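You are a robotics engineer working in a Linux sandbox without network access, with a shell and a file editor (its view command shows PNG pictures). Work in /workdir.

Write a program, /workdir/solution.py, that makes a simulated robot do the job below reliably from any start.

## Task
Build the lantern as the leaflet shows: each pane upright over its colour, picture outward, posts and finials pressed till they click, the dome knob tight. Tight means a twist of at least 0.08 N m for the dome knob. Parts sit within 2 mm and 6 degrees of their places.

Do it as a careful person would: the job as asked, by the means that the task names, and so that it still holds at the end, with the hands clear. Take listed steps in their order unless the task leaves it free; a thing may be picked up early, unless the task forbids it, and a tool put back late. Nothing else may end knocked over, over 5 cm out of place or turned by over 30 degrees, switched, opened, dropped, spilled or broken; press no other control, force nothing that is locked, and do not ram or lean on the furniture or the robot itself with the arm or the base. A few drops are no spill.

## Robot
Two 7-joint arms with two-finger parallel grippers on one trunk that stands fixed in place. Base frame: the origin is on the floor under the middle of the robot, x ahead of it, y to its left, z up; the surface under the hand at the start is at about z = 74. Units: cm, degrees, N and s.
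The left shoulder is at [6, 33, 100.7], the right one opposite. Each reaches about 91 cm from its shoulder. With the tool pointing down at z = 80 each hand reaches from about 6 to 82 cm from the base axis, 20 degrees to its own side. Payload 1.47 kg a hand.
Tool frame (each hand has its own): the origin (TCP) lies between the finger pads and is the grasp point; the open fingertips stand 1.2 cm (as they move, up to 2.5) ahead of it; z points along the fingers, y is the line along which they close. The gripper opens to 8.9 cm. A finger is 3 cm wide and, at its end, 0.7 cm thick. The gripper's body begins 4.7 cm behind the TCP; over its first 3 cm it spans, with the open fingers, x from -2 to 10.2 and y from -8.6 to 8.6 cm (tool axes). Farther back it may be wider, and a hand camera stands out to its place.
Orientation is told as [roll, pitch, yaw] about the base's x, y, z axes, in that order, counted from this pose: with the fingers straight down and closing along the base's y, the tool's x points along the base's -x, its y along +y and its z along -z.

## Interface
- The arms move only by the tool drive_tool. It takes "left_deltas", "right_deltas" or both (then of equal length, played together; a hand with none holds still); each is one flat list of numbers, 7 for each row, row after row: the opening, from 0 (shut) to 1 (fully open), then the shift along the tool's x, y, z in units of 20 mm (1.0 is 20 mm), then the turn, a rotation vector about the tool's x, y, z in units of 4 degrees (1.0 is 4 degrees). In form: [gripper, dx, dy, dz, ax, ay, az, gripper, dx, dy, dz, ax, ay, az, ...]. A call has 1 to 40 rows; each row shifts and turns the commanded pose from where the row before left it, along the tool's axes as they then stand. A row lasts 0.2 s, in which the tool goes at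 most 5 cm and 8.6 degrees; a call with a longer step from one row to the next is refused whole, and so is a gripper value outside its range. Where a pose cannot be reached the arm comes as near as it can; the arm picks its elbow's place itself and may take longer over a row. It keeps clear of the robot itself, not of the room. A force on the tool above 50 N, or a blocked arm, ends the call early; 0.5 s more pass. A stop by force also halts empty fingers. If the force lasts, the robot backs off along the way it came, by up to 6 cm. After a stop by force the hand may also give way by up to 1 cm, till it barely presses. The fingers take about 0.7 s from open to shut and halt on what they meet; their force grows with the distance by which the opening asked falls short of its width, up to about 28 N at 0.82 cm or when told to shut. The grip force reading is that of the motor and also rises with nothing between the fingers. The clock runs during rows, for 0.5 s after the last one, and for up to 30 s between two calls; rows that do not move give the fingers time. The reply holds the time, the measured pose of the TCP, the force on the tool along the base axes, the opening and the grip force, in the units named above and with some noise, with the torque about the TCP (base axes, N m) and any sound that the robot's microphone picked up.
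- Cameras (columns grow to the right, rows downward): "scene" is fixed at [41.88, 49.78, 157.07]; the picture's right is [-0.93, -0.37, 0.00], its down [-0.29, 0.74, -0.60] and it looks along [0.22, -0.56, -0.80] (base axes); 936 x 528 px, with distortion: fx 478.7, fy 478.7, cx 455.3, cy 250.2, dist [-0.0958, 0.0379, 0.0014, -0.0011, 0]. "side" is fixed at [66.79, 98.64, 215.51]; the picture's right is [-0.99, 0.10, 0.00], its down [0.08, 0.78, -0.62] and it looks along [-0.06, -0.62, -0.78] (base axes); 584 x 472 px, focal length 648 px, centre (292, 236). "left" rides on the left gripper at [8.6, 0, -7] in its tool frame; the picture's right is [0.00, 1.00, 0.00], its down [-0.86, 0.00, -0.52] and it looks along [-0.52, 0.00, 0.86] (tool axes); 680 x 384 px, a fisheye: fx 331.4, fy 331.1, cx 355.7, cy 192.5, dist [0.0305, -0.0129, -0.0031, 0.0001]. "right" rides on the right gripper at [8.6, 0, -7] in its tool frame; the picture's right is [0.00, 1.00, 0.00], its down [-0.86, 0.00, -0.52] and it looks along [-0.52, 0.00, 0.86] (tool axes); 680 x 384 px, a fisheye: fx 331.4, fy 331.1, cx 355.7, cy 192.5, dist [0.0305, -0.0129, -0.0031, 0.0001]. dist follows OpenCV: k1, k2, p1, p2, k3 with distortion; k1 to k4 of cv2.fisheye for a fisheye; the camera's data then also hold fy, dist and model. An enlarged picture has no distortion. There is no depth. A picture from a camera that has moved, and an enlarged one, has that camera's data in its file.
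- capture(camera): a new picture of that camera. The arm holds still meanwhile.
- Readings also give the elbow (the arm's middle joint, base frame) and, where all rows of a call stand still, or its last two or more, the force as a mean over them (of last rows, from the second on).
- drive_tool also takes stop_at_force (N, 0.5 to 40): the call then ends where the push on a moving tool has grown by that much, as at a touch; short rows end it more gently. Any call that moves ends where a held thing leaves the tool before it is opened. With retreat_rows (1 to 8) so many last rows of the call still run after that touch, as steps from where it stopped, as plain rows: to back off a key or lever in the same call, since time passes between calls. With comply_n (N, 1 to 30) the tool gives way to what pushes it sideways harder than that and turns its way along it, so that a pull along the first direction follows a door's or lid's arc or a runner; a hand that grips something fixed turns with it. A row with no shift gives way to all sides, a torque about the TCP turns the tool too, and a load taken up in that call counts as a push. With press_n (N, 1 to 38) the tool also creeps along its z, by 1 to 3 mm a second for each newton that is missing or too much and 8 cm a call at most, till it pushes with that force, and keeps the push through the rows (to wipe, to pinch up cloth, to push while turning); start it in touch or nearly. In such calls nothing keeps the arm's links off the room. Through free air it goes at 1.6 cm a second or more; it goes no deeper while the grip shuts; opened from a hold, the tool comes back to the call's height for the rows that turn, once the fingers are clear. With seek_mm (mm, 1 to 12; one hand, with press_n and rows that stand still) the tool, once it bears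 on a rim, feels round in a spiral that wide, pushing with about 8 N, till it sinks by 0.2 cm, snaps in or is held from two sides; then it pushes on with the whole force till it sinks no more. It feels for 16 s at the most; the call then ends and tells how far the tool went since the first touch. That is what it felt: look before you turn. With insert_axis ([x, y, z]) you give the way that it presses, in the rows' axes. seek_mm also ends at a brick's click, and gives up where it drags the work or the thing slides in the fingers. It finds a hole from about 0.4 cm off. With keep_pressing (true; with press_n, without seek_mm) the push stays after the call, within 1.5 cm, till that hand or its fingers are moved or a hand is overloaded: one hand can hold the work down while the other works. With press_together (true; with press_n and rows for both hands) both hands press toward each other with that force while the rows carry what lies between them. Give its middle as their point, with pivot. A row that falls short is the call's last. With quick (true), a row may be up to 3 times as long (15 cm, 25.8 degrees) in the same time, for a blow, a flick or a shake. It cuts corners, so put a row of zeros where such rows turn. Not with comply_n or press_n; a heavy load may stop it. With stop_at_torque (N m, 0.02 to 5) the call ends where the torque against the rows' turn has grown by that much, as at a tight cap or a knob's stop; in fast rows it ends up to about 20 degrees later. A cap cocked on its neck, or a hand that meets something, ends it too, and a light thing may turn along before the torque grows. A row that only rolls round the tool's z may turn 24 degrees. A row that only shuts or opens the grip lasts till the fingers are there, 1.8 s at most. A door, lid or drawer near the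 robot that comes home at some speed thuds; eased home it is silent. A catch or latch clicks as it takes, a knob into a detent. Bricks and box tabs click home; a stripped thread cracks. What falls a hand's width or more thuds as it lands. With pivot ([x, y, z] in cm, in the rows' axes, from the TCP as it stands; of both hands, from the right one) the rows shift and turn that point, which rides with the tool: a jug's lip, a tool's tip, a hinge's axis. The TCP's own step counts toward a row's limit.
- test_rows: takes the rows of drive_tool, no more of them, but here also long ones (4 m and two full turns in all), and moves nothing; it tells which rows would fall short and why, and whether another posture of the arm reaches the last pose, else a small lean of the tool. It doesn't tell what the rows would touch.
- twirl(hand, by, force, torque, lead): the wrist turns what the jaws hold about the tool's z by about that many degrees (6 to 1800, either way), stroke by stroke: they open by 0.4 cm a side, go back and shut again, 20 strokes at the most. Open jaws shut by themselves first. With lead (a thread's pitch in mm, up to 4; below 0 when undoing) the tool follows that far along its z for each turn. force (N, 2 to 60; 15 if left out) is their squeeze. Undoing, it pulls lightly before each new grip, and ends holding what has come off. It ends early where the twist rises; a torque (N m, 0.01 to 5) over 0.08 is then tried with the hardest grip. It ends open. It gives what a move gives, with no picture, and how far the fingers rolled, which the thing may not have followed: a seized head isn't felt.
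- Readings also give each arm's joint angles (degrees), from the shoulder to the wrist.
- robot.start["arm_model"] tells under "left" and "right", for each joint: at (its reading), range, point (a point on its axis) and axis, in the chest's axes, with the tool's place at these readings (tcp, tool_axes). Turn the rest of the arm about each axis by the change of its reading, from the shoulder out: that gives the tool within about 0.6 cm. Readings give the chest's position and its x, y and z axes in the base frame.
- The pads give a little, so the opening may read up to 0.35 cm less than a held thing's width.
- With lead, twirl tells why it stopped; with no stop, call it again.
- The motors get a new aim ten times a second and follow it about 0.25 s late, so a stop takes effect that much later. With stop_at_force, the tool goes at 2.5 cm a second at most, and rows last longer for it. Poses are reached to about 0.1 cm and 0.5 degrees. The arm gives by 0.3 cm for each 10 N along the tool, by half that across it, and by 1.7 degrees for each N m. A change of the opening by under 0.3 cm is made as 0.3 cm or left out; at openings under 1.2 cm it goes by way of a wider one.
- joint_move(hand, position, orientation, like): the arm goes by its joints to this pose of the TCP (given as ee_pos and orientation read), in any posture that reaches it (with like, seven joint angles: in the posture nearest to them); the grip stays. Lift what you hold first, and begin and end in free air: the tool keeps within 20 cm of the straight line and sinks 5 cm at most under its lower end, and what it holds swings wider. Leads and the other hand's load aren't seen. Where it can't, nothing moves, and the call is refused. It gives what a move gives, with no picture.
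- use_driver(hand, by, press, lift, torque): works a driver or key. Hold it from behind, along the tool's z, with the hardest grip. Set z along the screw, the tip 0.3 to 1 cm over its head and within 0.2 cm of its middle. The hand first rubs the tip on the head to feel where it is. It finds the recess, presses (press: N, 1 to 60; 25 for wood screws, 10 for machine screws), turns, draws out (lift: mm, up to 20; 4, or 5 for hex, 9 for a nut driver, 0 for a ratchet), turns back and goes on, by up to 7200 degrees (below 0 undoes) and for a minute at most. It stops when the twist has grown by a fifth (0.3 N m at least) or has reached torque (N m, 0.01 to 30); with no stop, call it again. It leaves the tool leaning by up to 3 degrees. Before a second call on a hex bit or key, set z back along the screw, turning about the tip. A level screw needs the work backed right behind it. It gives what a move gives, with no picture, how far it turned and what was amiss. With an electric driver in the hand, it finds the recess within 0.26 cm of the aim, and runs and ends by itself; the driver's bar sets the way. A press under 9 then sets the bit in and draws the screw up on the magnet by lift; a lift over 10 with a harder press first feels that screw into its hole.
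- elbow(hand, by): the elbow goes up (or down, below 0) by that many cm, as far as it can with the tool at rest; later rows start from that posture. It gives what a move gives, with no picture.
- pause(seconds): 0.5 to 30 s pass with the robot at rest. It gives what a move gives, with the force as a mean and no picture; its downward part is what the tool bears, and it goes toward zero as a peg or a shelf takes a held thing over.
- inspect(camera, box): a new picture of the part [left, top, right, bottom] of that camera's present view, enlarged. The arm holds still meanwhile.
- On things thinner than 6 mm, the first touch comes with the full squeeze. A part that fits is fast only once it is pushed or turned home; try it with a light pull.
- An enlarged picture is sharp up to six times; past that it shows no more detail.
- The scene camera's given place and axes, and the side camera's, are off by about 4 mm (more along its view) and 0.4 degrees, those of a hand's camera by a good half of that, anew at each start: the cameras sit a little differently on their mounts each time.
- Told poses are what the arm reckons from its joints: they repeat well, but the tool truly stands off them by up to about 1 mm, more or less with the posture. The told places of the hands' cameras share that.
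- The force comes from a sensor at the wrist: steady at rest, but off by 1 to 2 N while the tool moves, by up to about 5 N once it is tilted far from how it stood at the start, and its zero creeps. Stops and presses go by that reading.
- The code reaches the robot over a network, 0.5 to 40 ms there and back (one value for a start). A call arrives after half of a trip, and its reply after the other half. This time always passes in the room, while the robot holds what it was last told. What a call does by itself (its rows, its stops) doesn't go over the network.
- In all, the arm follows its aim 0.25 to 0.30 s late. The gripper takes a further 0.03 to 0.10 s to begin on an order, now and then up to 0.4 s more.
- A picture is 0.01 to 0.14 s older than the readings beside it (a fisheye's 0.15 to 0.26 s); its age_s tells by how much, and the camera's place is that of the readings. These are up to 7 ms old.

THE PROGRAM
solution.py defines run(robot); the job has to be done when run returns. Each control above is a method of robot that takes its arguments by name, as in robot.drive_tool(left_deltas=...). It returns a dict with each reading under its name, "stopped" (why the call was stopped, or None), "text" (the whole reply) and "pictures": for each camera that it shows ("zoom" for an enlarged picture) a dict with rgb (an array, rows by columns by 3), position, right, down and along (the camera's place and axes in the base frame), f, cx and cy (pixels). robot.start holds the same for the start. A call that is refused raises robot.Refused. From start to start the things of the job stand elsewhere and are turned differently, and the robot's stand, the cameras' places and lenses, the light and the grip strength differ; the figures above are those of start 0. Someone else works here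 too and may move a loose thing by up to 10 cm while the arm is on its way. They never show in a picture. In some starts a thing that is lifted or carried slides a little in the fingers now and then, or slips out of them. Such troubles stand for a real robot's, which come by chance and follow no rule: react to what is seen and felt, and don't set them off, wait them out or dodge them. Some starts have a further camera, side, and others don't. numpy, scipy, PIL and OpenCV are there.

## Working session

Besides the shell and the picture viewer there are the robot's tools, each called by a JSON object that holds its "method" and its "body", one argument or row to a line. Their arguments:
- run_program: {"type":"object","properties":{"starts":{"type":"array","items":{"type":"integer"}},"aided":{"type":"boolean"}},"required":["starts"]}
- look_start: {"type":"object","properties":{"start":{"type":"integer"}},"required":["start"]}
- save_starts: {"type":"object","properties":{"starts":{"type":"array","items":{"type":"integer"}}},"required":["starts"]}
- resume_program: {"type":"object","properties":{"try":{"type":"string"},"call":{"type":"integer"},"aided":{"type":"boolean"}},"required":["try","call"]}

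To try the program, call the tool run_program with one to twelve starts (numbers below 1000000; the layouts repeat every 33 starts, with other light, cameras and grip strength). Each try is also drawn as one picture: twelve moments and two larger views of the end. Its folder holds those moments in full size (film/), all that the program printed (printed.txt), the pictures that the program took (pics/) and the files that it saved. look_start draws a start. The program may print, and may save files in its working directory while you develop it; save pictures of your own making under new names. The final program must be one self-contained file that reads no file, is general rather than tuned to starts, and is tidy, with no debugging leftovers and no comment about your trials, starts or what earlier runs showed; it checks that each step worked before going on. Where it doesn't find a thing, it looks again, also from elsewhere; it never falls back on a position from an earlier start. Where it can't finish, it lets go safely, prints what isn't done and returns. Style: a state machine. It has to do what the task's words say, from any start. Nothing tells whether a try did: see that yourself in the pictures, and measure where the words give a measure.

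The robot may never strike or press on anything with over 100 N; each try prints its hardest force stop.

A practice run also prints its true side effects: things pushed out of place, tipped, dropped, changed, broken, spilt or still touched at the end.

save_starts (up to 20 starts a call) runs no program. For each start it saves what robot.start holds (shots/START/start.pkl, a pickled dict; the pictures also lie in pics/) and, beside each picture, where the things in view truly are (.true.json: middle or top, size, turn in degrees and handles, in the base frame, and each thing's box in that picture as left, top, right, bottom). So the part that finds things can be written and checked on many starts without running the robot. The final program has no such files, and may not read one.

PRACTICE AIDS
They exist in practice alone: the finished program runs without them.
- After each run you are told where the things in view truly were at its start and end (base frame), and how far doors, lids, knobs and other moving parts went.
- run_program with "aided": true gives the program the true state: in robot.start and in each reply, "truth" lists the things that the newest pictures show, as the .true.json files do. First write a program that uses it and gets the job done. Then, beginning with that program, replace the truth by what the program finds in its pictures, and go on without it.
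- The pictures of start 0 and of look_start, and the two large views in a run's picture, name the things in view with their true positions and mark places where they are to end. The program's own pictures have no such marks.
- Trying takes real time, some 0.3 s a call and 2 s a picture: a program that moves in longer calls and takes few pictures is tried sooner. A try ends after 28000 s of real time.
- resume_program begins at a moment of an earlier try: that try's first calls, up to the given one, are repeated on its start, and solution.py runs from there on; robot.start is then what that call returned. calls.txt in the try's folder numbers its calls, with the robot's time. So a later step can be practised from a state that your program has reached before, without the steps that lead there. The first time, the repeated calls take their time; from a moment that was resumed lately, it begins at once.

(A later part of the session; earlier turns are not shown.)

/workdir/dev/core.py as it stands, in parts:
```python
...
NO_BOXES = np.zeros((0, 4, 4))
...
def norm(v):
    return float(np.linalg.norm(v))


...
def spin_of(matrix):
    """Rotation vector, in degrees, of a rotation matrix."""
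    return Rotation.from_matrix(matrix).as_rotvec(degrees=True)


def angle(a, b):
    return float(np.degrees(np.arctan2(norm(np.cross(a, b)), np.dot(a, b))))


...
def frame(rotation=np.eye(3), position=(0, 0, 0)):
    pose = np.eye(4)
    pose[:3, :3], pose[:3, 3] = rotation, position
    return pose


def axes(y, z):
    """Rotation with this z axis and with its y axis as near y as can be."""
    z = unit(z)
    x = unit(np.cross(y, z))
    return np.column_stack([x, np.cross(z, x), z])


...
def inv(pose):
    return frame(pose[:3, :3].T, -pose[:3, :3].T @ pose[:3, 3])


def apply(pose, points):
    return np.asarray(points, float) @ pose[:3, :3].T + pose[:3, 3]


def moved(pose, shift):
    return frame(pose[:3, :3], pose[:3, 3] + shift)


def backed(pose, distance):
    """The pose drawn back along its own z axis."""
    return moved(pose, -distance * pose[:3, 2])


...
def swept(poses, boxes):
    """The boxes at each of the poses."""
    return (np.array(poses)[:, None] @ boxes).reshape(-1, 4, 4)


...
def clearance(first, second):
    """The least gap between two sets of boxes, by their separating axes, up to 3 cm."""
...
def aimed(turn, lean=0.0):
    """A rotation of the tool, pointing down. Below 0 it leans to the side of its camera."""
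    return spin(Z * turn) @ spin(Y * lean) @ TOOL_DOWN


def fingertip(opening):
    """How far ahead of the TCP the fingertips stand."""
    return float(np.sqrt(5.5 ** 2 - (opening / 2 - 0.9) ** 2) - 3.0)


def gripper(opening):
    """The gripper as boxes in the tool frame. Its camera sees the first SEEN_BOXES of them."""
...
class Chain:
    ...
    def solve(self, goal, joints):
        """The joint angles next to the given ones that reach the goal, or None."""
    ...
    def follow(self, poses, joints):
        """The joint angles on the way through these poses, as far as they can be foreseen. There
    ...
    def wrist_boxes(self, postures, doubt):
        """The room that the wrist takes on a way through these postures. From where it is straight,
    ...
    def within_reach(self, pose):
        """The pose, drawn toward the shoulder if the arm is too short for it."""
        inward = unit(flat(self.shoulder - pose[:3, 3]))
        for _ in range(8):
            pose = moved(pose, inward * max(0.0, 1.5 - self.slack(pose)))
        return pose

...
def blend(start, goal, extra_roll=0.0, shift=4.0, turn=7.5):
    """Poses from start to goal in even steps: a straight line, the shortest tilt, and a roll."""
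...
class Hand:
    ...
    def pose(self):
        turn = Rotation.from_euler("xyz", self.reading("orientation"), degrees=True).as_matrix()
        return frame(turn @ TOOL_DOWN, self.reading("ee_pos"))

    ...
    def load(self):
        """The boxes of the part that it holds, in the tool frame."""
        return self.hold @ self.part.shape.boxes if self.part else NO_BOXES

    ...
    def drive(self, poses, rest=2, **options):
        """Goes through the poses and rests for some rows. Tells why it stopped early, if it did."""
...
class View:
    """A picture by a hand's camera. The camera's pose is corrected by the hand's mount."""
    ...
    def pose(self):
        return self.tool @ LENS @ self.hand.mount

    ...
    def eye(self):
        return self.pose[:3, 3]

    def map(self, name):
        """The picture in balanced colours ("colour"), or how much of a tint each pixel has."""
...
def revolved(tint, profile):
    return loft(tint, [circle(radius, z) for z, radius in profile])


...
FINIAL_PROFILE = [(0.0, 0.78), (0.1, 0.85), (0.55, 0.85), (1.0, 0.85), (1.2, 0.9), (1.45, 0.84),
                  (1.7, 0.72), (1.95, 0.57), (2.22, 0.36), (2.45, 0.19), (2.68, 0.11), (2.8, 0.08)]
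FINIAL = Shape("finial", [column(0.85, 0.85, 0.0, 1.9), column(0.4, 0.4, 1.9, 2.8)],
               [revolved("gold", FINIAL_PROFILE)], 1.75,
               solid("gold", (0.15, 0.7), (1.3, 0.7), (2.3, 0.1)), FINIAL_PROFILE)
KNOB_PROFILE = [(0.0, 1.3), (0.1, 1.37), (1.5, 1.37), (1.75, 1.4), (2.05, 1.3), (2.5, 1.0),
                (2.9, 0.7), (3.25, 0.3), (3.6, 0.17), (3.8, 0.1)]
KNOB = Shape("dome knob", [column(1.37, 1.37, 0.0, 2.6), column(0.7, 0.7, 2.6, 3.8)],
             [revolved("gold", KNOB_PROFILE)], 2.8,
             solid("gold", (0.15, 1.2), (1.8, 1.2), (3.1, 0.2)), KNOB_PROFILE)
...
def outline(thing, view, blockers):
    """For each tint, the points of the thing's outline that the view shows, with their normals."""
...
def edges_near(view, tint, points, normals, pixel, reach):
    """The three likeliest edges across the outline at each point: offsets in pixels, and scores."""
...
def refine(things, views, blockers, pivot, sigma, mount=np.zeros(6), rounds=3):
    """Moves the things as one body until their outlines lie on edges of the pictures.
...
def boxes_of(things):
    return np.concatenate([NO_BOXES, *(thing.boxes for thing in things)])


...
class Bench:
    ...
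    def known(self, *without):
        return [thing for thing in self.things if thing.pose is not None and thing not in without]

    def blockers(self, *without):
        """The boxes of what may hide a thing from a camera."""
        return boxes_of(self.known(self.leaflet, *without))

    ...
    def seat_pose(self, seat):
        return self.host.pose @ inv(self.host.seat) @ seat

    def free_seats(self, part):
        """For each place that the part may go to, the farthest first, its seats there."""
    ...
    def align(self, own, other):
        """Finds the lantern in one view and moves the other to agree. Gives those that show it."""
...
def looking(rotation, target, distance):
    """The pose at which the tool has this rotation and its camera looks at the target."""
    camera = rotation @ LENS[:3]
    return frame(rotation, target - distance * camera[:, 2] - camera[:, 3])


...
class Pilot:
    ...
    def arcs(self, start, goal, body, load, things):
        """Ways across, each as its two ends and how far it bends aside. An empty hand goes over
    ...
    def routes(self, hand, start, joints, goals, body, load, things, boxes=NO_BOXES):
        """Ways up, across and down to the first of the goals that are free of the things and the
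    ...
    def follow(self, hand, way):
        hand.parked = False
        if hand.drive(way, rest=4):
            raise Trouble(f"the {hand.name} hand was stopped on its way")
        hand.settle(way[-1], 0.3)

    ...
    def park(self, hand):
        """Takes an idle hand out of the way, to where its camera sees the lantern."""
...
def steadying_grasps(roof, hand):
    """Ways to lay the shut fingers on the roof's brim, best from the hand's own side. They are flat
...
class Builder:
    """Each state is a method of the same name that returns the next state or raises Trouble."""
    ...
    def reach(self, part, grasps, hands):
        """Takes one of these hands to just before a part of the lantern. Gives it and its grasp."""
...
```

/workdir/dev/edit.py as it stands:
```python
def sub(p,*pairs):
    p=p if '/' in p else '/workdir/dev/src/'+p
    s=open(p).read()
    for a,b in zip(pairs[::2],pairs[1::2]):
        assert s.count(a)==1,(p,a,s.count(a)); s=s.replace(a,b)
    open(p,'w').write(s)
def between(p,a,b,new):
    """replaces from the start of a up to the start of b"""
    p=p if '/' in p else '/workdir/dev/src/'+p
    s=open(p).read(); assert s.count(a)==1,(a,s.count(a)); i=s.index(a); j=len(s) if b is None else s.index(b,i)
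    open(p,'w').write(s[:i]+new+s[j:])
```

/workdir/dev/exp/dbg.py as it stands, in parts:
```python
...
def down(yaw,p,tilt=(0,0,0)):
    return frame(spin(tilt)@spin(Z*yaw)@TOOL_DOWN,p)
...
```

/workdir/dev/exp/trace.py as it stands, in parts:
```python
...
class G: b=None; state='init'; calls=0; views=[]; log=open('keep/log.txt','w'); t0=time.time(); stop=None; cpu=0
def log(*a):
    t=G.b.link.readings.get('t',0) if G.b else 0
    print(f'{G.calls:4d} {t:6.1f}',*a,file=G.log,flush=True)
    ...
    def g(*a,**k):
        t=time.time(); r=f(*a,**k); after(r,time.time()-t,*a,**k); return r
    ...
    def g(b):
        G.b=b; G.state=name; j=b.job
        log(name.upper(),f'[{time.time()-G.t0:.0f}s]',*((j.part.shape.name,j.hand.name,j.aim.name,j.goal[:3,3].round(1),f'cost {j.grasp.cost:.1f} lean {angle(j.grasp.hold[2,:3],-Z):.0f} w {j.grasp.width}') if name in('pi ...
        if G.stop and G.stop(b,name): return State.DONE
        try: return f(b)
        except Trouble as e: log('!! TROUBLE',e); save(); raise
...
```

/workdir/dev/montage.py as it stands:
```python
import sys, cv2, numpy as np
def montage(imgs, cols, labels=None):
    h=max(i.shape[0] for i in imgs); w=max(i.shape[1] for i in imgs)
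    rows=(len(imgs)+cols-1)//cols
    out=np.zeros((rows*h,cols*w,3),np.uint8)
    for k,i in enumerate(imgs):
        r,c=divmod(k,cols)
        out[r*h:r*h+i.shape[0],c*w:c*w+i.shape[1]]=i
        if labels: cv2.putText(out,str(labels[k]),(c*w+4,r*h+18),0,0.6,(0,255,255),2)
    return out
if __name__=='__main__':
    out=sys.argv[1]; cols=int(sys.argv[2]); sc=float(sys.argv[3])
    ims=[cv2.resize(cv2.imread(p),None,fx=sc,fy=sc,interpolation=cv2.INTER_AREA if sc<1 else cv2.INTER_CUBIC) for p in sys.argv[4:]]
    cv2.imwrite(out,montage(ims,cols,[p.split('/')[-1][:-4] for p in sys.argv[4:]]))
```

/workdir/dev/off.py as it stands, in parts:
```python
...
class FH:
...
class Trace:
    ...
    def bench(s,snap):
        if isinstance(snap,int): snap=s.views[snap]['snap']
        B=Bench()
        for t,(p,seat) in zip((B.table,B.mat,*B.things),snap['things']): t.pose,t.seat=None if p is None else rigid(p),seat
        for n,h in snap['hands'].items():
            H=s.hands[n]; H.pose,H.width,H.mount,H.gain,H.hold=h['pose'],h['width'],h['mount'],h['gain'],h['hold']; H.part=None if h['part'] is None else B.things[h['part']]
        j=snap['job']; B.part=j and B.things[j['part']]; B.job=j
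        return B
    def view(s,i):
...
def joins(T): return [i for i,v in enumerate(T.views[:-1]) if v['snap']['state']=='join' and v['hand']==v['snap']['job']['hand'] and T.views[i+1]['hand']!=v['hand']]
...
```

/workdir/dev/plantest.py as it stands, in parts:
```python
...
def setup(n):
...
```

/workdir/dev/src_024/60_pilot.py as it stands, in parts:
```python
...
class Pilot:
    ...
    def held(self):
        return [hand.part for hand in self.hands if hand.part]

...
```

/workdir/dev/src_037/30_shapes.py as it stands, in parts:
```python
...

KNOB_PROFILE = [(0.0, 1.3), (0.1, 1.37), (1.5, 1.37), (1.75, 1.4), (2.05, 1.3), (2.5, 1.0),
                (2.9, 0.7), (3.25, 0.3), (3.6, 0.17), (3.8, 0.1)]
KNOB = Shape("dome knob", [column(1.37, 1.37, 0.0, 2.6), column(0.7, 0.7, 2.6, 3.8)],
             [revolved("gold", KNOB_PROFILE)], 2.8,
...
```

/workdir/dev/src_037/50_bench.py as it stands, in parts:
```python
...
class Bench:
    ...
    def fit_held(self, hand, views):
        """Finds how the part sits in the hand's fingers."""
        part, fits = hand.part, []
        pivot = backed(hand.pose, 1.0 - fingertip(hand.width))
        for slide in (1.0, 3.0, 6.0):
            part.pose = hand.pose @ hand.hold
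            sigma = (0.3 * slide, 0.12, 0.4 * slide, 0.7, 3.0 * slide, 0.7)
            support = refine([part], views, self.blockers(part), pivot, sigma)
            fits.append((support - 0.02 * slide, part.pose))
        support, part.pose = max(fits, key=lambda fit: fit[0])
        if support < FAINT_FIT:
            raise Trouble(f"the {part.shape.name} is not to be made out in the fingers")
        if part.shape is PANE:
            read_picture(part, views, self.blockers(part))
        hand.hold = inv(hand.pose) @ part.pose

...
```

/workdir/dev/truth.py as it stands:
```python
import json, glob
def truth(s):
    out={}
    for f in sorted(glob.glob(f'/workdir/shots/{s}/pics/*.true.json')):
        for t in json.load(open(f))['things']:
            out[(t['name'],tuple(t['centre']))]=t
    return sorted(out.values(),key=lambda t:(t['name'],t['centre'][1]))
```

View /tmp/k1.png

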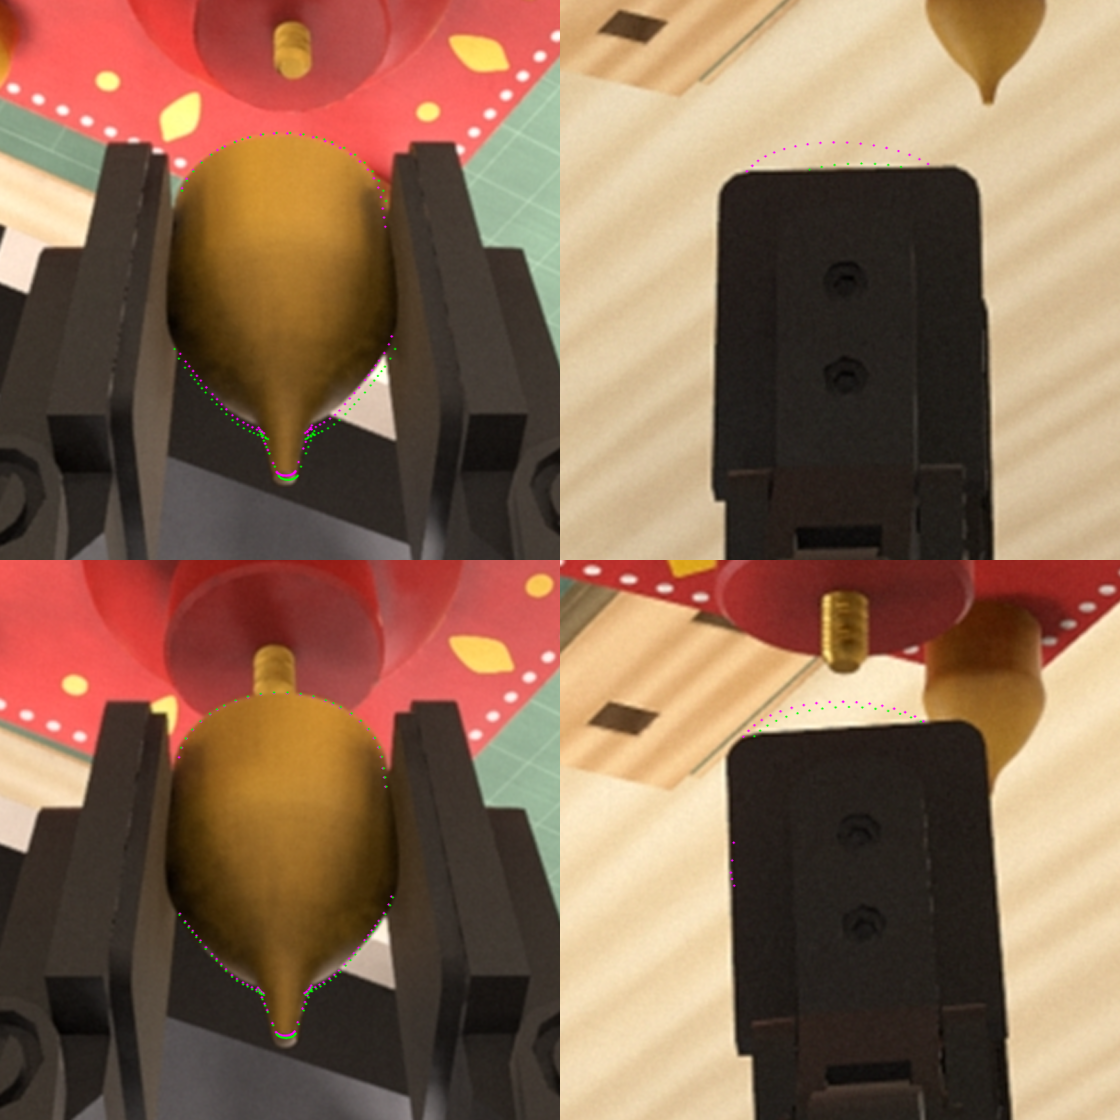

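```bash
cd /workdir; cat > /tmp/k2.py <<'EOF'
import glob,re,numpy as np,collections
np.set_printoptions(precision=2,suppress=True,linewidth=200)
D=collections.defaultdict(list)
for f in sorted(glob.glob('runs/03[2-7]_start*/keep/log.txt')):
    L=open(f).read().split('\n'); lean=None
    for i,l in enumerate(L):
        m=re.search(r' PICK \[\d+s\] (.*) (left|right) (\w+) .*lean (\d+)',l)
        if m: name,aim,lean,first=m[1],m[3],int(m[4]),True
        if lean is not None and aim=='JOIN' and first and re.search(f'fit {name} x[12] ',l) and all(f'fit {name} x' in L[i+k] for k in (1,2)):
            r=[re.search(r'support (\S+) \[(.*?)\] \[(.*?)\]',L[i+k]) for k in range(3)]
            k=np.argmax([float(x[1])-0.02*s for x,s in zip(r,(1,3,6))]); x=r[k]
            D[name].append((lean,*map(float,x[2].split()),*map(float,x[3].split()),float(x[1]),f[5:17])); first=False
for n,v in D.items():
    A=np.array([x[:-1] for x in v]); ok=(A[:,0]<=10); big=np.hypot(A[:,1],A[:,3])>0.55
    S=A[ok&~big]
    print(n,len(A),'x pct',np.percentile(S[:,1],[2,10,50,90,98]),'z',np.percentile(S[:,3],[2,10,50,90,98]),'ry',np.percentile(S[:,5],[2,10,50,90,98]),'corr xz %.2f'%np.corrcoef(S[:,1],S[:,3])[0,1])
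    for x,b in zip(v,big):
        if b: print('     lean %d  x %.2f z %.2f  ry %.0f  s %.2f %s'%(x[0],x[1],x[3],x[5],x[7],x[8]))
EOF
python3 /tmp/k2.py
```

```text
tea light 58 x pct [-0.1  -0.07 -0.02  0.06  0.08] z [-0.21 -0.11 -0.01  0.05  0.09] ry [-0.18  0.52  1.8   2.88  3.3 ] corr xz -0.50
     lean 0  x 0.02 z 0.76  ry 3  s 0.74 034_start623
post 230 x pct [-0.04  0.01  0.07  0.13  0.17] z [-0.22 -0.18 -0.13 -0.03  0.09] ry [-0.7  -0.5  -0.2   0.    0.39] corr xz -0.34
     lean 0  x 0.33 z -0.93  ry 0  s 0.62 033_start602
     lean 0  x 0.37 z -0.93  ry 0  s 0.69 033_start608
pane 214 x pct [-0.19 -0.13 -0.03  0.1   0.21] z [-0.23 -0.17 -0.04  0.06  0.27] ry [-1.88 -1.31 -0.3   0.9   2.07] corr xz -0.46
     lean 0  x 0.04 z 0.57  ry -0  s 0.57 032_start501
     lean 0  x -0.00 z 0.61  ry -0  s 0.57 033_start601
     lean 10  x -0.55 z 0.30  ry -4  s 0.60 033_start605
     lean 10  x 0.29 z 0.73  ry 0  s 0.60 033_start605
     lean 0  x -0.17 z 0.54  ry -0  s 0.58 033_start607
     lean 0  x -0.13 z -0.68  ry 3  s 0.48 033_start608
     lean 0  x 0.05 z 2.38  ry 1  s 0.54 034_start621
     lean 20  x 0.69 z 1.51  ry -1  s 0.56 034_start623
     lean 10  x -0.20 z 0.67  ry -3  s 0.58 035_start613
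     lean 20  x -0.57 z 1.66  ry -0  s 0.54 035_start633
     lean 0  x -0.06 z 1.01  ry 1  s 0.59 037_start635
     lean 20  x 0.73 z -0.24  ry 0  s 0.56 037_start640
roof 48 x pct [-0.01  0.03  0.07  0.12  0.16] z [-0.18 -0.16 -0.11 -0.04  0.15] ry [-0.31 -0.3  -0.1   0.03  0.13] corr xz -0.09
finial 182 x pct [-0.17 -0.07  0.02  0.1   0.15] z [-0.17 -0.08  0.    0.11  0.24] ry [-3.44 -3.1  -0.2   1.02  2.  ] corr xz -0.85
     lean 10  x 0.57 z -0.79  ry 2  s 0.31 035_start629
dome knob 45 x pct [-0.31 -0.28 -0.09  0.06  0.08] z [-0.11 -0.02  0.1   0.31  0.36] ry [-0.1   0.23  1.85  4.47  6.01] corr xz -0.76
```

```bash
cd /workdir; cat > /tmp/k3.py <<'EOF'
import sys; sys.path.insert(0,'/workdir/dev')
from off import *
import collections
out=[]
for f in sorted(glob.glob('runs/03[3457]_start*')):
    try: T=Trace(f)
    except Exception as e: continue
    J=joins(T)
    for i in J:
        sn=T.views[i]['snap']
        if T.views[i-1]['snap']['state']=='join': continue
        B=T.bench(i)
        if B.part.shape not in (KNOB,FINIAL): continue
        own,other=T.view(i),T.view(i+1)
        for v in (own,other): v.maps={}
        out.append(dict(run=f[5:],i=i,name=B.part.shape.name,snap=sn,own=own.picture,other=other.picture,hand=own.hand.name,prev=T.views[i-1]['snap']['state']))
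print(collections.Counter(o['name'] for o in out))
for o in out:
    for k in('own','other'): o[k]={**o[k],'rgb':cv2.imencode('.png',o[k]['rgb'])[1]}
pickle.dump(out,open('/tmp/held.pkl','wb'))
EOF
python3 /tmp/k3.py; ls -la /tmp/held.pkl
cat > /tmp/held.py <<'EOF'
import sys; sys.path.insert(0,'/workdir/dev')
from off import *
import core
H=pickle.load(open('/tmp/held.pkl','rb'))
def case(o):
    T=Trace.__new__(Trace); T.hands={n:FH(n,np.eye(4)) for n in('left','right')}; B=T.bench(o['snap'])
    h=T.hands[o['hand']]; g=T.hands['left' if o['hand']=='right' else 'right']
    own,other=(View({**o[k],'rgb':cv2.imdecode(o[k]['rgb'],1)},x) for k,x in(('own',h),('other',g)))
    own.fingers=np.concatenate([own.fingers,g.pose@gripper(g.width)]); other.fingers=np.concatenate([other.fingers,h.pose@gripper(h.width)])
    return B,h,own,other
EOF
cat > /tmp/k4.py <<'EOF'
import sys; sys.path.insert(0,'/tmp')
from held import *
for name,prof in(('dome knob',KNOB_PROFILE),('finial',FINIAL_PROFILE)):
    R=[]
    for o in H:
        if o['name']!=name: continue
        B,h,own,other=case(o); p=B.part
        for tint,pts,n,px in outline(p,own,B.blockers(p)):
            off,sc=edges_near(own,tint,pts,n,px,8); k=np.argmax(sc,1); a=np.arange(len(k)); l=apply(inv(p.pose),pts); ln=n@p.pose[:3,:3]
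            for z,d,s,nn in zip(l[:,2],off[a,k]*px,sc[a,k],ln): R.append((z,d,s,nn[2],1/px[0]))
    R=np.array(R); print(name,'px/cm',R[:,4].mean())
    for z0,z1 in zip(np.r_[-.1,0.05:3.9:0.15],np.r_[0.05:4.1:0.15]):
        m=(R[:,0]>=z0)&(R[:,0]<z1)&(R[:,2]>0.4)
        if m.sum()>10: print(f'  z {z0:.2f}-{z1:.2f} n {m.sum():5d} of {((R[:,0]>=z0)&(R[:,0]<z1)).sum():5d} offset {np.median(R[m,1]):+.3f} iqr {np.subtract(*np.percentile(R[m,1],[75,25])):.3f} nz {R[m,3].mean():+.2f}')
EOF
python3 /tmp/k4.py
```

```text
Counter({'finial': 140, 'dome knob': 35})
-rw-r--r-- 1 agent agent 225758644 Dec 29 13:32 /tmp/held.pkl
dome knob px/cm 39.77614818460447
  z -0.10-0.05 n   241 of   247 offset -0.021 iqr 0.039 nz -0.62
  z 0.05-0.20 n   561 of   574 offset -0.006 iqr 0.063 nz -0.36
  z 0.20-0.35 n    49 of    49 offset +0.032 iqr 0.120 nz -0.00
  z 0.35-0.50 n    26 of    29 offset +0.017 iqr 0.116 nz +0.00
  z 0.50-0.65 n    15 of    16 offset +0.008 iqr 0.127 nz +0.00
  z 0.65-0.80 n    13 of    15 offset +0.012 iqr 0.151 nz +0.00
  z 0.80-0.95 n    13 of    15 offset +0.080 iqr 0.071 nz -0.00
  z 0.95-1.10 n    12 of    14 offset +0.081 iqr 0.118 nz +0.00
  z 1.10-1.25 n    13 of    14 offset +0.077 iqr 0.170 nz +0.00
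  z 1.25-1.40 n    14 of    14 offset +0.078 iqr 0.162 nz -0.00
  z 1.40-1.55 n    24 of    24 offset +0.077 iqr 0.101 nz -0.06
  z 1.55-1.70 n    26 of    26 offset +0.042 iqr 0.099 nz -0.12
  z 1.70-1.85 n    32 of    34 offset -0.030 iqr 0.165 nz +0.14
  z 1.85-2.00 n    95 of   107 offset -0.074 iqr 0.095 nz +0.32
  z 2.00-2.15 n   227 of   240 offset -0.067 iqr 0.084 nz +0.48
  z 2.15-2.30 n   132 of   140 offset -0.054 iqr 0.074 nz +0.55
  z 2.30-2.45 n   132 of   140 offset -0.062 iqr 0.068 nz +0.55
  z 2.45-2.60 n   103 of   106 offset -0.075 iqr 0.058 nz +0.59
  z 2.60-2.75 n   122 of   140 offset -0.089 iqr 0.060 nz +0.60
  z 2.75-2.90 n   226 of   308 offset -0.107 iqr 0.072 nz +0.68
  z 2.90-3.05 n   132 of   140 offset -0.094 iqr 0.091 nz +0.75
  z 3.05-3.20 n   131 of   140 offset -0.045 iqr 0.136 nz +0.75
  z 3.20-3.35 n   507 of   536 offset -0.020 iqr 0.105 nz +0.59
  z 3.35-3.50 n   137 of   140 offset -0.039 iqr 0.088 nz +0.35
  z 3.50-3.65 n    71 of    72 offset -0.031 iqr 0.091 nz +0.35
  z 3.65-3.80 n   764 of   786 offset -0.013 iqr 0.095 nz +0.68
finial px/cm 37.38093376094896
  z -0.10-0.05 n  1431 of  1495 offset +0.015 iqr 0.040 nz -0.63
  z 0.05-0.20 n  1171 of  1630 offset +0.015 iqr 0.080 nz -0.39
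  z 0.20-0.35 n    56 of    67 offset -0.046 iqr 0.175 nz +0.00
  z 0.35-0.50 n   121 of   129 offset -0.026 iqr 0.168 nz +0.00
  z 0.50-0.65 n    62 of    63 offset +0.021 iqr 0.103 nz +0.00
  z 0.65-0.80 n    61 of    63 offset +0.061 iqr 0.106 nz -0.00
  z 0.80-0.95 n   124 of   126 offset +0.055 iqr 0.099 nz +0.00
  z 0.95-1.10 n   285 of   287 offset +0.063 iqr 0.095 nz -0.19
  z 1.10-1.25 n    59 of    59 offset +0.019 iqr 0.052 nz -0.10
  z 1.25-1.40 n    29 of    29 offset -0.001 iqr 0.084 nz +0.23
  z 1.40-1.55 n   211 of   224 offset -0.037 iqr 0.119 nz +0.35
  z 1.55-1.70 n   460 of   510 offset -0.046 iqr 0.118 nz +0.46
  z 1.70-1.85 n   485 of   560 offset -0.030 iqr 0.095 nz +0.51
  z 1.85-2.00 n  1033 of  1191 offset -0.025 iqr 0.083 nz +0.55
  z 2.00-2.15 n   506 of   560 offset -0.024 iqr 0.069 nz +0.61
  z 2.15-2.30 n   618 of   650 offset -0.026 iqr 0.071 nz +0.60
  z 2.30-2.45 n  1570 of  1595 offset -0.022 iqr 0.089 nz +0.53
  z 2.45-2.60 n   266 of   280 offset -0.027 iqr 0.112 nz +0.33
  z 2.60-2.75 n   329 of   415 offset -0.029 iqr 0.091 nz +0.25
  z 2.75-2.90 n  1746 of  2972 offset -0.073 iqr 0.069 nz +0.67
```

```bash
cd /workdir; python3 - <<'EOF'
import sys; sys.path.insert(0,'dev')
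from truth import truth
for t in truth(0):
    if t['name'] in('dome knob','corner finial'): print(t['name'],t['size'])
EOF
cat > /tmp/k5.py <<'EOF'
import sys; sys.path.insert(0,'/tmp')
from held import *
NEWK=[(0.0,1.28),(0.1,1.36),(1.2,1.38),(1.5,1.43),(1.75,1.38),(2.02,1.24),(2.46,0.94),(2.83,0.63),(3.23,0.28),(3.6,0.15),(3.8,0.09)]
NEWF=[(0.0,0.78),(0.1,0.85),(0.55,0.85),(0.95,0.9),(1.2,0.9),(1.45,0.81),(1.7,0.68),(1.95,0.54),(2.22,0.33),(2.45,0.17),(2.68,0.09),(2.75,0.07)]
def fit(B,hand,views,mode):
    part,fits=hand.part,[]
    pivot=backed(hand.pose,1.0-fingertip(hand.width))
    if mode: pivot=frame(axes(pivot[:3,1],-Z),pivot[:3,3])
    for slide in (1.0,3.0,6.0):
        part.pose=hand.pose@hand.hold
        sigma=((mode or 0.3)*slide,0.12,0.4*slide,0.7,3.0*slide,0.7)
        s=refine([part],views,B.blockers(part),pivot,sigma); fits.append((s-0.02*slide,part.pose))
    s,part.pose=max(fits,key=lambda f:f[0]); return s
name=sys.argv[1]; shape=KNOB if name=='dome knob' else FINIAL; old=shape.edges
cases=[o for o in H if o['name']==name][:int(sys.argv[2])]; del H[:]
C=[]
for o in cases:
    B,h,own,other=case(o)
    try: V=B.align(own,other)
    except Trouble: continue
    C.append((B,h,V,h.hold))
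for prof,mode,slide in [(p,m,s) for p in(0,1) for m in(0,0.1,0.06) for s in (0,)]+[(1,m,1.0) for m in(0,0.1,0.06)]:
    shape.edges=[revolved('gold',NEWK if shape is KNOB else NEWF)] if prof else old; R=[]
    for B,h,V,hold in C:
        true=h.pose@hold; h.hold=inv(h.pose)@moved(true,Z*slide); s=fit(B,h,V,mode)
        ax=axes(h.pose[:3,1],-Z); R.append([*((h.part.pose[:3,3]-true[:3,3])@ax),spin_of(ax.T@h.part.pose[:3,:3]@true[:3,:3].T@ax)[1],s])
    R=np.array(R); print(f'profile {prof} mode {mode} slide {slide}: x',np.percentile(R[:,0],[0,10,50,90,100]).round(2),'z',np.percentile(R[:,2],[0,10,50,90,100]).round(2),'ry',np.percentile(R[:,3],[0,10,50,90,100]).round(1),'y sd %.2f s %.2f'%(R[:,1].std(),R[:,4].mean()),flush=True)
EOF
(python3 /tmp/k5.py "dome knob" 40 > /tmp/k5a.txt 2>&1; python3 /tmp/k5.py finial 50 > /tmp/k5b.txt 2>&1); cat /tmp/k5a.txt /tmp/k5b.txt
```

```text
corner finial [1.8, 1.8, 2.8]
corner finial [1.8, 1.8, 2.8]
corner finial [1.8, 1.8, 2.8]
corner finial [1.8, 1.8, 2.8]
dome knob [2.8, 2.8, 3.8]
profile 0 mode 0 slide 0: x [-0.29 -0.22  0.02  0.08  0.12] z [-0.2  -0.03  0.05  0.29  0.36] ry [-0.7  0.   1.9  4.4  5.9] y sd 0.04 s 0.62
profile 0 mode 0.1 slide 0: x [-0.28 -0.1   0.04  0.08  0.12] z [-0.35 -0.02  0.02  0.17  0.26] ry [-1.   0.   0.7  4.5  5.8] y sd 0.04 s 0.63
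profile 0 mode 0.06 slide 0: x [-0.26 -0.05  0.04  0.08  0.12] z [-0.41 -0.03  0.02  0.12  0.18] ry [-1.1  0.   0.9  4.4  6.2] y sd 0.04 s 0.63
profile 1 mode 0 slide 0: x [-0.22 -0.06  0.01  0.07  0.1 ] z [-0.58 -0.11 -0.05  0.06  0.11] ry [-2.7 -2.4 -1.9  2.5  3. ] y sd 0.04 s 0.71
profile 1 mode 0.1 slide 0: x [-0.23 -0.06  0.    0.05  0.09] z [-0.55 -0.11 -0.04  0.06  0.11] ry [-2.7 -2.4 -1.8  2.5  3. ] y sd 0.04 s 0.71
profile 1 mode 0.06 slide 0: x [-0.23 -0.06  0.    0.05  0.08] z [-0.55 -0.11 -0.04  0.06  0.11] ry [-2.6 -2.3 -1.9  2.4  2.8] y sd 0.04 s 0.71
profile 1 mode 0 slide 1.0: x [-0.22 -0.08  0.02  0.08  0.13] z [-0.6  -0.13 -0.04  0.09  0.14] ry [-2.6 -2.3 -1.1  2.4  3.3] y sd 0.04 s 0.70
profile 1 mode 0.1 slide 1.0: x [-0.22 -0.09  0.02  0.07  0.09] z [-0.59 -0.12 -0.04  0.09  0.14] ry [-2.6 -2.4 -1.   1.9  3. ] y sd 0.04 s 0.70
profile 1 mode 0.06 slide 1.0: x [-0.22 -0.06  0.01  0.06  0.12] z [-0.58 -0.12 -0.05  0.07  0.12] ry [-3.  -2.4 -1.5  2.5  3.3] y sd 0.04 s 0.70
profile 0 mode 0 slide 0: x [-0.22 -0.09  0.01  0.08  0.23] z [-0.09 -0.06  0.01  0.14  0.29] ry [-3.5 -3.  -0.1  1.1  2.3] y sd 0.04 s 0.67
profile 0 mode 0.1 slide 0: x [-0.2  -0.06 -0.01  0.04  0.1 ] z [-0.04 -0.01  0.02  0.08  0.26] ry [-3.4 -3.   0.   1.1  1.9] y sd 0.04 s 0.67
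profile 0 mode 0.06 slide 0: x [-0.08 -0.06 -0.    0.03  0.08] z [-0.03 -0.    0.02  0.08  0.2 ] ry [-3.3 -2.9  0.1  1.1  2.3] y sd 0.04 s 0.67
profile 1 mode 0 slide 0: x [-0.21 -0.02  0.07  0.15  0.42] z [-0.24 -0.16 -0.1   0.04  0.27] ry [-3.5 -2.8 -0.3  1.8  3.3] y sd 0.04 s 0.65
profile 1 mode 0.1 slide 0: x [-0.19 -0.03  0.01  0.09  0.14] z [-0.11 -0.07 -0.04  0.04  0.24] ry [-3.1 -2.6 -0.6  1.9  3. ] y sd 0.04 s 0.65
profile 1 mode 0.06 slide 0: x [-0.05 -0.04  0.    0.06  0.09] z [-0.08 -0.04 -0.02  0.04  0.18] ry [-2.9 -2.4 -0.5  1.8  2.8] y sd 0.04 s 0.65
profile 1 mode 0 slide 1.0: x [-1.05 -0.46  0.14  0.22  0.54] z [-1.51 -0.28 -0.18  0.26  1.1 ] ry [-4.9 -3.4 -1.5  2.4 13.9] y sd 0.05 s 0.61
profile 1 mode 0.1 slide 1.0: x [-0.39 -0.04  0.07  0.13  0.18] z [-1.75 -0.16 -0.1   0.05  0.77] ry [-4.8 -3.1 -2.2  2.4 12.3] y sd 0.04 s 0.64
profile 1 mode 0.06 slide 1.0: x [-0.36 -0.02  0.03  0.1   0.17] z [-1.76 -0.15 -0.07  0.04  0.41] ry [-6.6 -3.  -2.   1.9  3.8] y sd 0.04 s 0.64
```

```bash
cd /workdir; cat > /tmp/e3.py <<'EOF'
import sys; sys.path.insert(0,'/workdir/dev')
from edit import *
between('30_shapes.py','KNOB_PROFILE = ','KNOB = Shape','''KNOB_PROFILE = [(0.0, 1.28), (0.1, 1.36), (1.2, 1.38), (1.5, 1.41), (1.75, 1.38), (2.02, 1.24),
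                (2.46, 0.94), (2.83, 0.63), (3.23, 0.28), (3.6, 0.15), (3.8, 0.09)]
''')
sub('50_bench.py','''        """Finds how the part sits in the hand's fingers."""
        part, fits = hand.part, []
        pivot = backed(hand.pose, 1.0 - fingertip(hand.width))
''','''        """Finds how the part sits in the hand's fingers. They hide a round part from the side, but
        one that is upright hardly slides any way but down."""
        part, fits, aside, tilt = hand.part, [], 0.3, 3.0
        pivot = backed(hand.pose, 1.0 - fingertip(hand.width))
        if part.shape.profile and not part.fallen:
            pivot, aside, tilt = frame(axes(pivot[:3, 1], -Z), pivot[:3, 3]), 0.06, 1.5
''','''(0.3 * slide, 0.12, 0.4 * slide, 0.7, 3.0 * slide, 0.7)''','''(aside * slide, 0.12, 0.4 * slide, 0.7, tilt * slide, 0.7)''')
EOF
python3 /tmp/e3.py; python3 dev/build.py
cat > /tmp/k6.py <<'EOF'
import sys; sys.path.insert(0,'/tmp')
from held import *
name=sys.argv[1]; cases=[o for o in H if o['name']==name][-int(sys.argv[2]):]; del H[:]
R={0:[],0.6:[],1.5:[]}
for o in cases:
    B,h,own,other=case(o)
    try: V=B.align(own,other)
    except Trouble: continue
    hold=h.hold
    for slide in R:
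        true=h.pose@hold; h.hold=inv(h.pose)@moved(true,Z*slide); h.part.pose=h.pose@h.hold; out=[]; spy(out)
        try: B.fit_held(h,V)
        except Trouble as e: print(o['run'],slide,e); continue
        ax=axes(h.pose[:3,1],-Z); R[slide].append([*((h.part.pose[:3,3]-true[:3,3])@ax),spin_of(ax.T@h.part.pose[:3,:3]@true[:3,:3].T@ax)[1],max(x[2] for x in out)])
        if norm(R[slide][-1][:3])>0.3: print('  ',o['run'],o['i'],slide,'lean %.0f'%angle(h.pose[:3,2],-Z),np.round(R[slide][-1],2))
for k,r in R.items():
    r=np.array(r); print(name,f'slide {k}: x',np.percentile(r[:,0],[0,10,50,90,100]).round(2),'z',np.percentile(r[:,2],[0,10,50,90,100]).round(2),'ry',np.percentile(r[:,3],[0,10,50,90,100]).round(1),'s %.2f'%r[:,4].mean())
EOF
python3 /tmp/k6.py "dome knob" 40; python3 /tmp/k6.py finial 140
```

```text
   034_start617 154 1.5 lean 0 [-0.23 -0.09  0.22 -1.62  0.62]
   034_start618 228 0 lean 0 [-0.04 -0.04 -0.54 -1.58  0.79]
   034_start618 228 0.6 lean 0 [-0.02 -0.04 -0.56 -1.67  0.78]
   034_start618 228 1.5 lean 0 [ 0.01 -0.04 -0.59 -1.77  0.77]
   035_start624 135 1.5 lean 1 [-0.27 -0.02  0.23 -2.37  0.64]
   037_start644 141 1.5 lean 0 [-0.24 -0.04  0.22 -1.19  0.6 ]
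dome knob slide 0: x [-0.22 -0.07  0.    0.05  0.08] z [-0.54 -0.11 -0.04  0.06  0.11] ry [-2.4 -2.1 -1.6  1.9  2.3] s 0.74
dome knob slide 0.6: x [-0.22 -0.06  0.02  0.07  0.11] z [-0.56 -0.11 -0.04  0.06  0.11] ry [-2.5 -2.2 -0.3  2.1  2.5] s 0.74
dome knob slide 1.5: x [-0.27 -0.22 -0.03  0.06  0.08] z [-0.59 -0.13 -0.01  0.2   0.23] ry [-4.5 -3.3 -2.   2.3  3. ] s 0.69
   034_start612 90 1.5 lean 1 [-0.38  0.02  0.52 -0.8   0.44]
   034_start612 102 1.5 lean 0 [ 0.01 -0.08 -1.1   0.28  0.35]
   034_start615 93 1.5 lean 1 [ 0.13 -0.09 -1.12 -7.04  0.3 ]
   034_start615 129 1.5 lean 0 [-0.2  -0.09  0.25  1.43  0.73]
   034_start616 112 1.5 lean 1 [-0.49  0.02  0.82 10.73  0.38]
   034_start616 139 1.5 lean 0 [-0.21 -0.14  0.27 -0.65  0.73]
   034_start619 122 1.5 lean 0 [-0.52 -0.01  0.58  0.37  0.48]
   034_start619 158 1.5 lean 0 [-0.23  0.    0.29  1.94  0.63]
034_start620 1.5 the finial is not to be made out in the fingers
   034_start620 134 1.5 lean 10 [-0.14 -0.12 -1.99  0.    0.35]
034_start621 1.5 the finial is not to be made out in the fingers
   034_start621 125 1.5 lean 10 [-0.35 -0.07  0.23 -7.23  0.5 ]
   034_start621 146 1.5 lean 0 [ 0.    0.04 -1.68 -1.33  0.37]
   034_start622 115 1.5 lean 0 [-0.4  -0.05  0.55  3.63  0.65]
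035_start613 1.5 the finial is not to be made out in the fingers
035_start613 1.5 the finial is not to be made out in the fingers
035_start620 1.5 the finial is not to be made out in the fingers
035_start620 1.5 the finial is not to be made out in the fingers
   035_start624 87 1.5 lean 10 [-0.33 -0.1   0.18 -6.46  0.73]
035_start624 1.5 the finial is not to be made out in the fingers
   035_start625 90 1.5 lean 1 [ 0.35 -0.08 -1.51  7.13  0.33]
035_start628 1.5 the finial is not to be made out in the fingers
035_start629 1.5 the finial is not to be made out in the fingers
035_start629 1.5 the finial is not to be made out in the fingers
   035_start629 111 0 lean 10 [ 0.6  -0.02 -0.54  3.65  0.37]
   035_start629 111 0.6 lean 10 [-0.03 -0.05 -0.46 -1.74  0.41]
   035_start629 111 1.5 lean 10 [-0.01 -0.03 -0.49 -2.13  0.46]
   035_start630 162 1.5 lean 1 [-0.45  0.03  0.52  1.1   0.44]
035_start631 1.5 the finial is not to be made out in the fingers
035_start632 1.5 the finial is not to be made out in the fingers
   035_start633 133 1.5 lean 10 [ 0.01  0.02 -2.2   0.02  0.37]
037_start635 1.5 the finial is not to be made out in the fingers
   037_start635 128 1.5 lean 0 [-0.03  0.06 -1.56 -1.83  0.36]
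   037_start637 93 1.5 lean 0 [-0.22 -0.02  0.28  0.48  0.61]
037_start638 1.5 the finial is not to be made out in the fingers
   037_start640 111 1.5 lean 10 [-0.44  0.05  0.33 -2.5   0.43]
037_start643 1.5 the finial is not to be made out in the fingers
   037_start644 93 1.5 lean 10 [ 0.01 -0.13 -1.99  0.24  0.37]
   037_start645 102 1.5 lean 1 [-0.08  0.22 -0.85 -6.13  0.28]
   037_start645 126 1.5 lean 0 [-0.02  0.04 -1.46 -1.71  0.37]
   037_start646 93 1.5 lean 10 [ 0.01  0.08 -1.13  0.1   0.3 ]
   037_start646 105 1.5 lean 10 [-0.23 -0.02  0.35  9.23  0.42]
   037_start646 129 1.5 lean 0 [-0.29  0.03  0.32 -0.1   0.65]
   037_start648 93 1.5 lean 0 [ 0.04 -0.18 -1.11  0.16  0.33]
   037_start648 116 1.5 lean 0 [ 0.13 -0.1  -0.26 -6.02  0.74]
037_start649 1.5 the finial is not to be made out in the fingers
   037_start649 108 1.5 lean 0 [-0.57 -0.04  0.81  2.62  0.35]
   037_start649 132 1.5 lean 0 [-0.25 -0.07  0.24 -2.98  0.77]
   037_start650 99 1.5 lean 10 [-0.14 -0.24 -0.64  4.55  0.34]
   037_start650 135 1.5 lean 1 [-0.23 -0.05  0.28  0.44  0.74]
finial slide 0: x [-0.08 -0.06  0.    0.04  0.6 ] z [-0.54 -0.02  0.02  0.08  0.2 ] ry [-3.3 -2.3 -0.1  0.8  3.6] s 0.69
finial slide 0.6: x [-0.08 -0.03  0.01  0.04  0.09] z [-0.46 -0.04  0.01  0.07  0.2 ] ry [-3.1 -2.3 -0.1  0.8  1.6] s 0.70
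finial slide 1.5: x [-0.57 -0.23 -0.01  0.07  0.35] z [-2.2  -0.6  -0.01  0.27  0.82] ry [-14.3  -5.   -1.7   0.9  10.7] s 0.62
```

```bash
cd /workdir; cat > /tmp/st3.py <<'EOF'
import sys; sys.path.insert(0,'/workdir/dev')
from plantest import *
import core
F,link,B,P,pl,b=setup(21)
for step in B.steps:
    for part in step:
        s=B.free_seats(part)[0][0]; part.pose=B.seat_pose(s); part.seat=s
me=Builder.__new__(Builder); me.link,me.bench,me.pilot,me.planner=link,B,P,pl
for h in P.hands: P.park(h)
roof=B.roof; h=P.hands[1]
tool=roof.pose@inv(me.reach(roof,steadying_grasps(roof,h),[h])[1].hold); h.drive(blend(h.pose,tool))
print(tool[:3,3])
for z in (89.3,90.5,91.5,92,93):
    start=moved(tool,Z*(z-tool[2,3])); obst=boxes_of(B.known())
    legs=blend(start,moved(start,Z*10),shift=1.0)
    print(z,'now %.2f'%clearance(start@h.body,obst),'up %.2f'%clearance(swept(legs,h.body),obst),[ (t.shape.name,round(clearance(swept(legs,h.body),t.boxes),2)) for t in B.known() if clearance(swept(legs,h.body),t.boxes)<2.5])
    goal=looking(aimed(180,-20),roof.middle,24); print('   routes',len(list(P.routes(h,start,h.chain.solve(start,h.joints),[goal],gripper(8.9),NO_BOXES,B.known()))),len(list(P.routes(h,start,h.chain.solve(start,h.joints),[goal],gripper(0),NO_BOXES,B.known()))))
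EOF
python3 /tmp/st3.py
```

```text
[59.    -2.527 89.404]
89.3 now 0.24 up 1.24 [('roof', 1.24), ('post', 2.4), ('post', 2.4), ('pane', 1.94), ('finial', 2.35), ('finial', 2.35)]
   routes 0 0
90.5 now 1.28 up 1.49 [('roof', 1.49), ('finial', 2.35), ('finial', 2.35)]
   routes 0 0
91.5 now 1.49 up 2.31 [('roof', 2.31), ('finial', 2.35), ('finial', 2.35)]
   routes 0 0
92 now 1.81 up 2.51 []
   routes 0 0
93 now 2.51 up 2.73 []
   routes 0 0
```

```bash
cd /workdir; cat >> /tmp/st3.py <<'EOF'
start=moved(tool,Z*2.3); q=h.chain.solve(start,h.joints); body=gripper(8.9); things=B.known(); obst=boxes_of(things); chain=h.chain
print(q)
for ends,bend in P.arcs(start,goal,body,NO_BOXES,things):
    ends=[chain.within_reach(p) for p in ends]
    legs=blend(start,ends[0],shift=1.0)+blend(ends[1],goal,shift=1.0)
    up,down=blend(start,ends[0]),blend(ends[1],goal)
    post=chain.follow(up+blend(*ends)+down,q)
    print([e[:3,3].round(1) for e in ends],'legs %.2f'%clearance(swept(legs,body),obst),len(post),post and post[-1].round(0),'over %.2f'%clearance(swept(blend(*ends),body),obst),post and clearance(chain.wrist_boxes(post,8),np.concatenate([obst,B.supports])), [round(p[5]) for p in post])
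EOF
python3 /tmp/st3.py | tail -4; grep -n "def swept" -B1 -A3 dev/core.py | head -3
```

```text
[  3.855  34.128  13.351 104.157  87.761  65.609 -46.469]
[array([ 59. ,  -2.5, 104. ]), array([54.8, -0.5, 98.4])] legs 0.16 0 [] over 3.00 [] []
[array([ 52. ,  -2.5, 104. ]), array([53. , -3.4, 98.4])] legs 0.13 0 [] over 3.00 [] []
[array([ 45. ,  -2.5, 108. ]), array([ 49.9,  -6.1, 101. ])] legs 0.11 0 [] over 3.00 [] []
143-
144:def swept(poses, boxes):
145-    """The boxes at each of the poses."""
```

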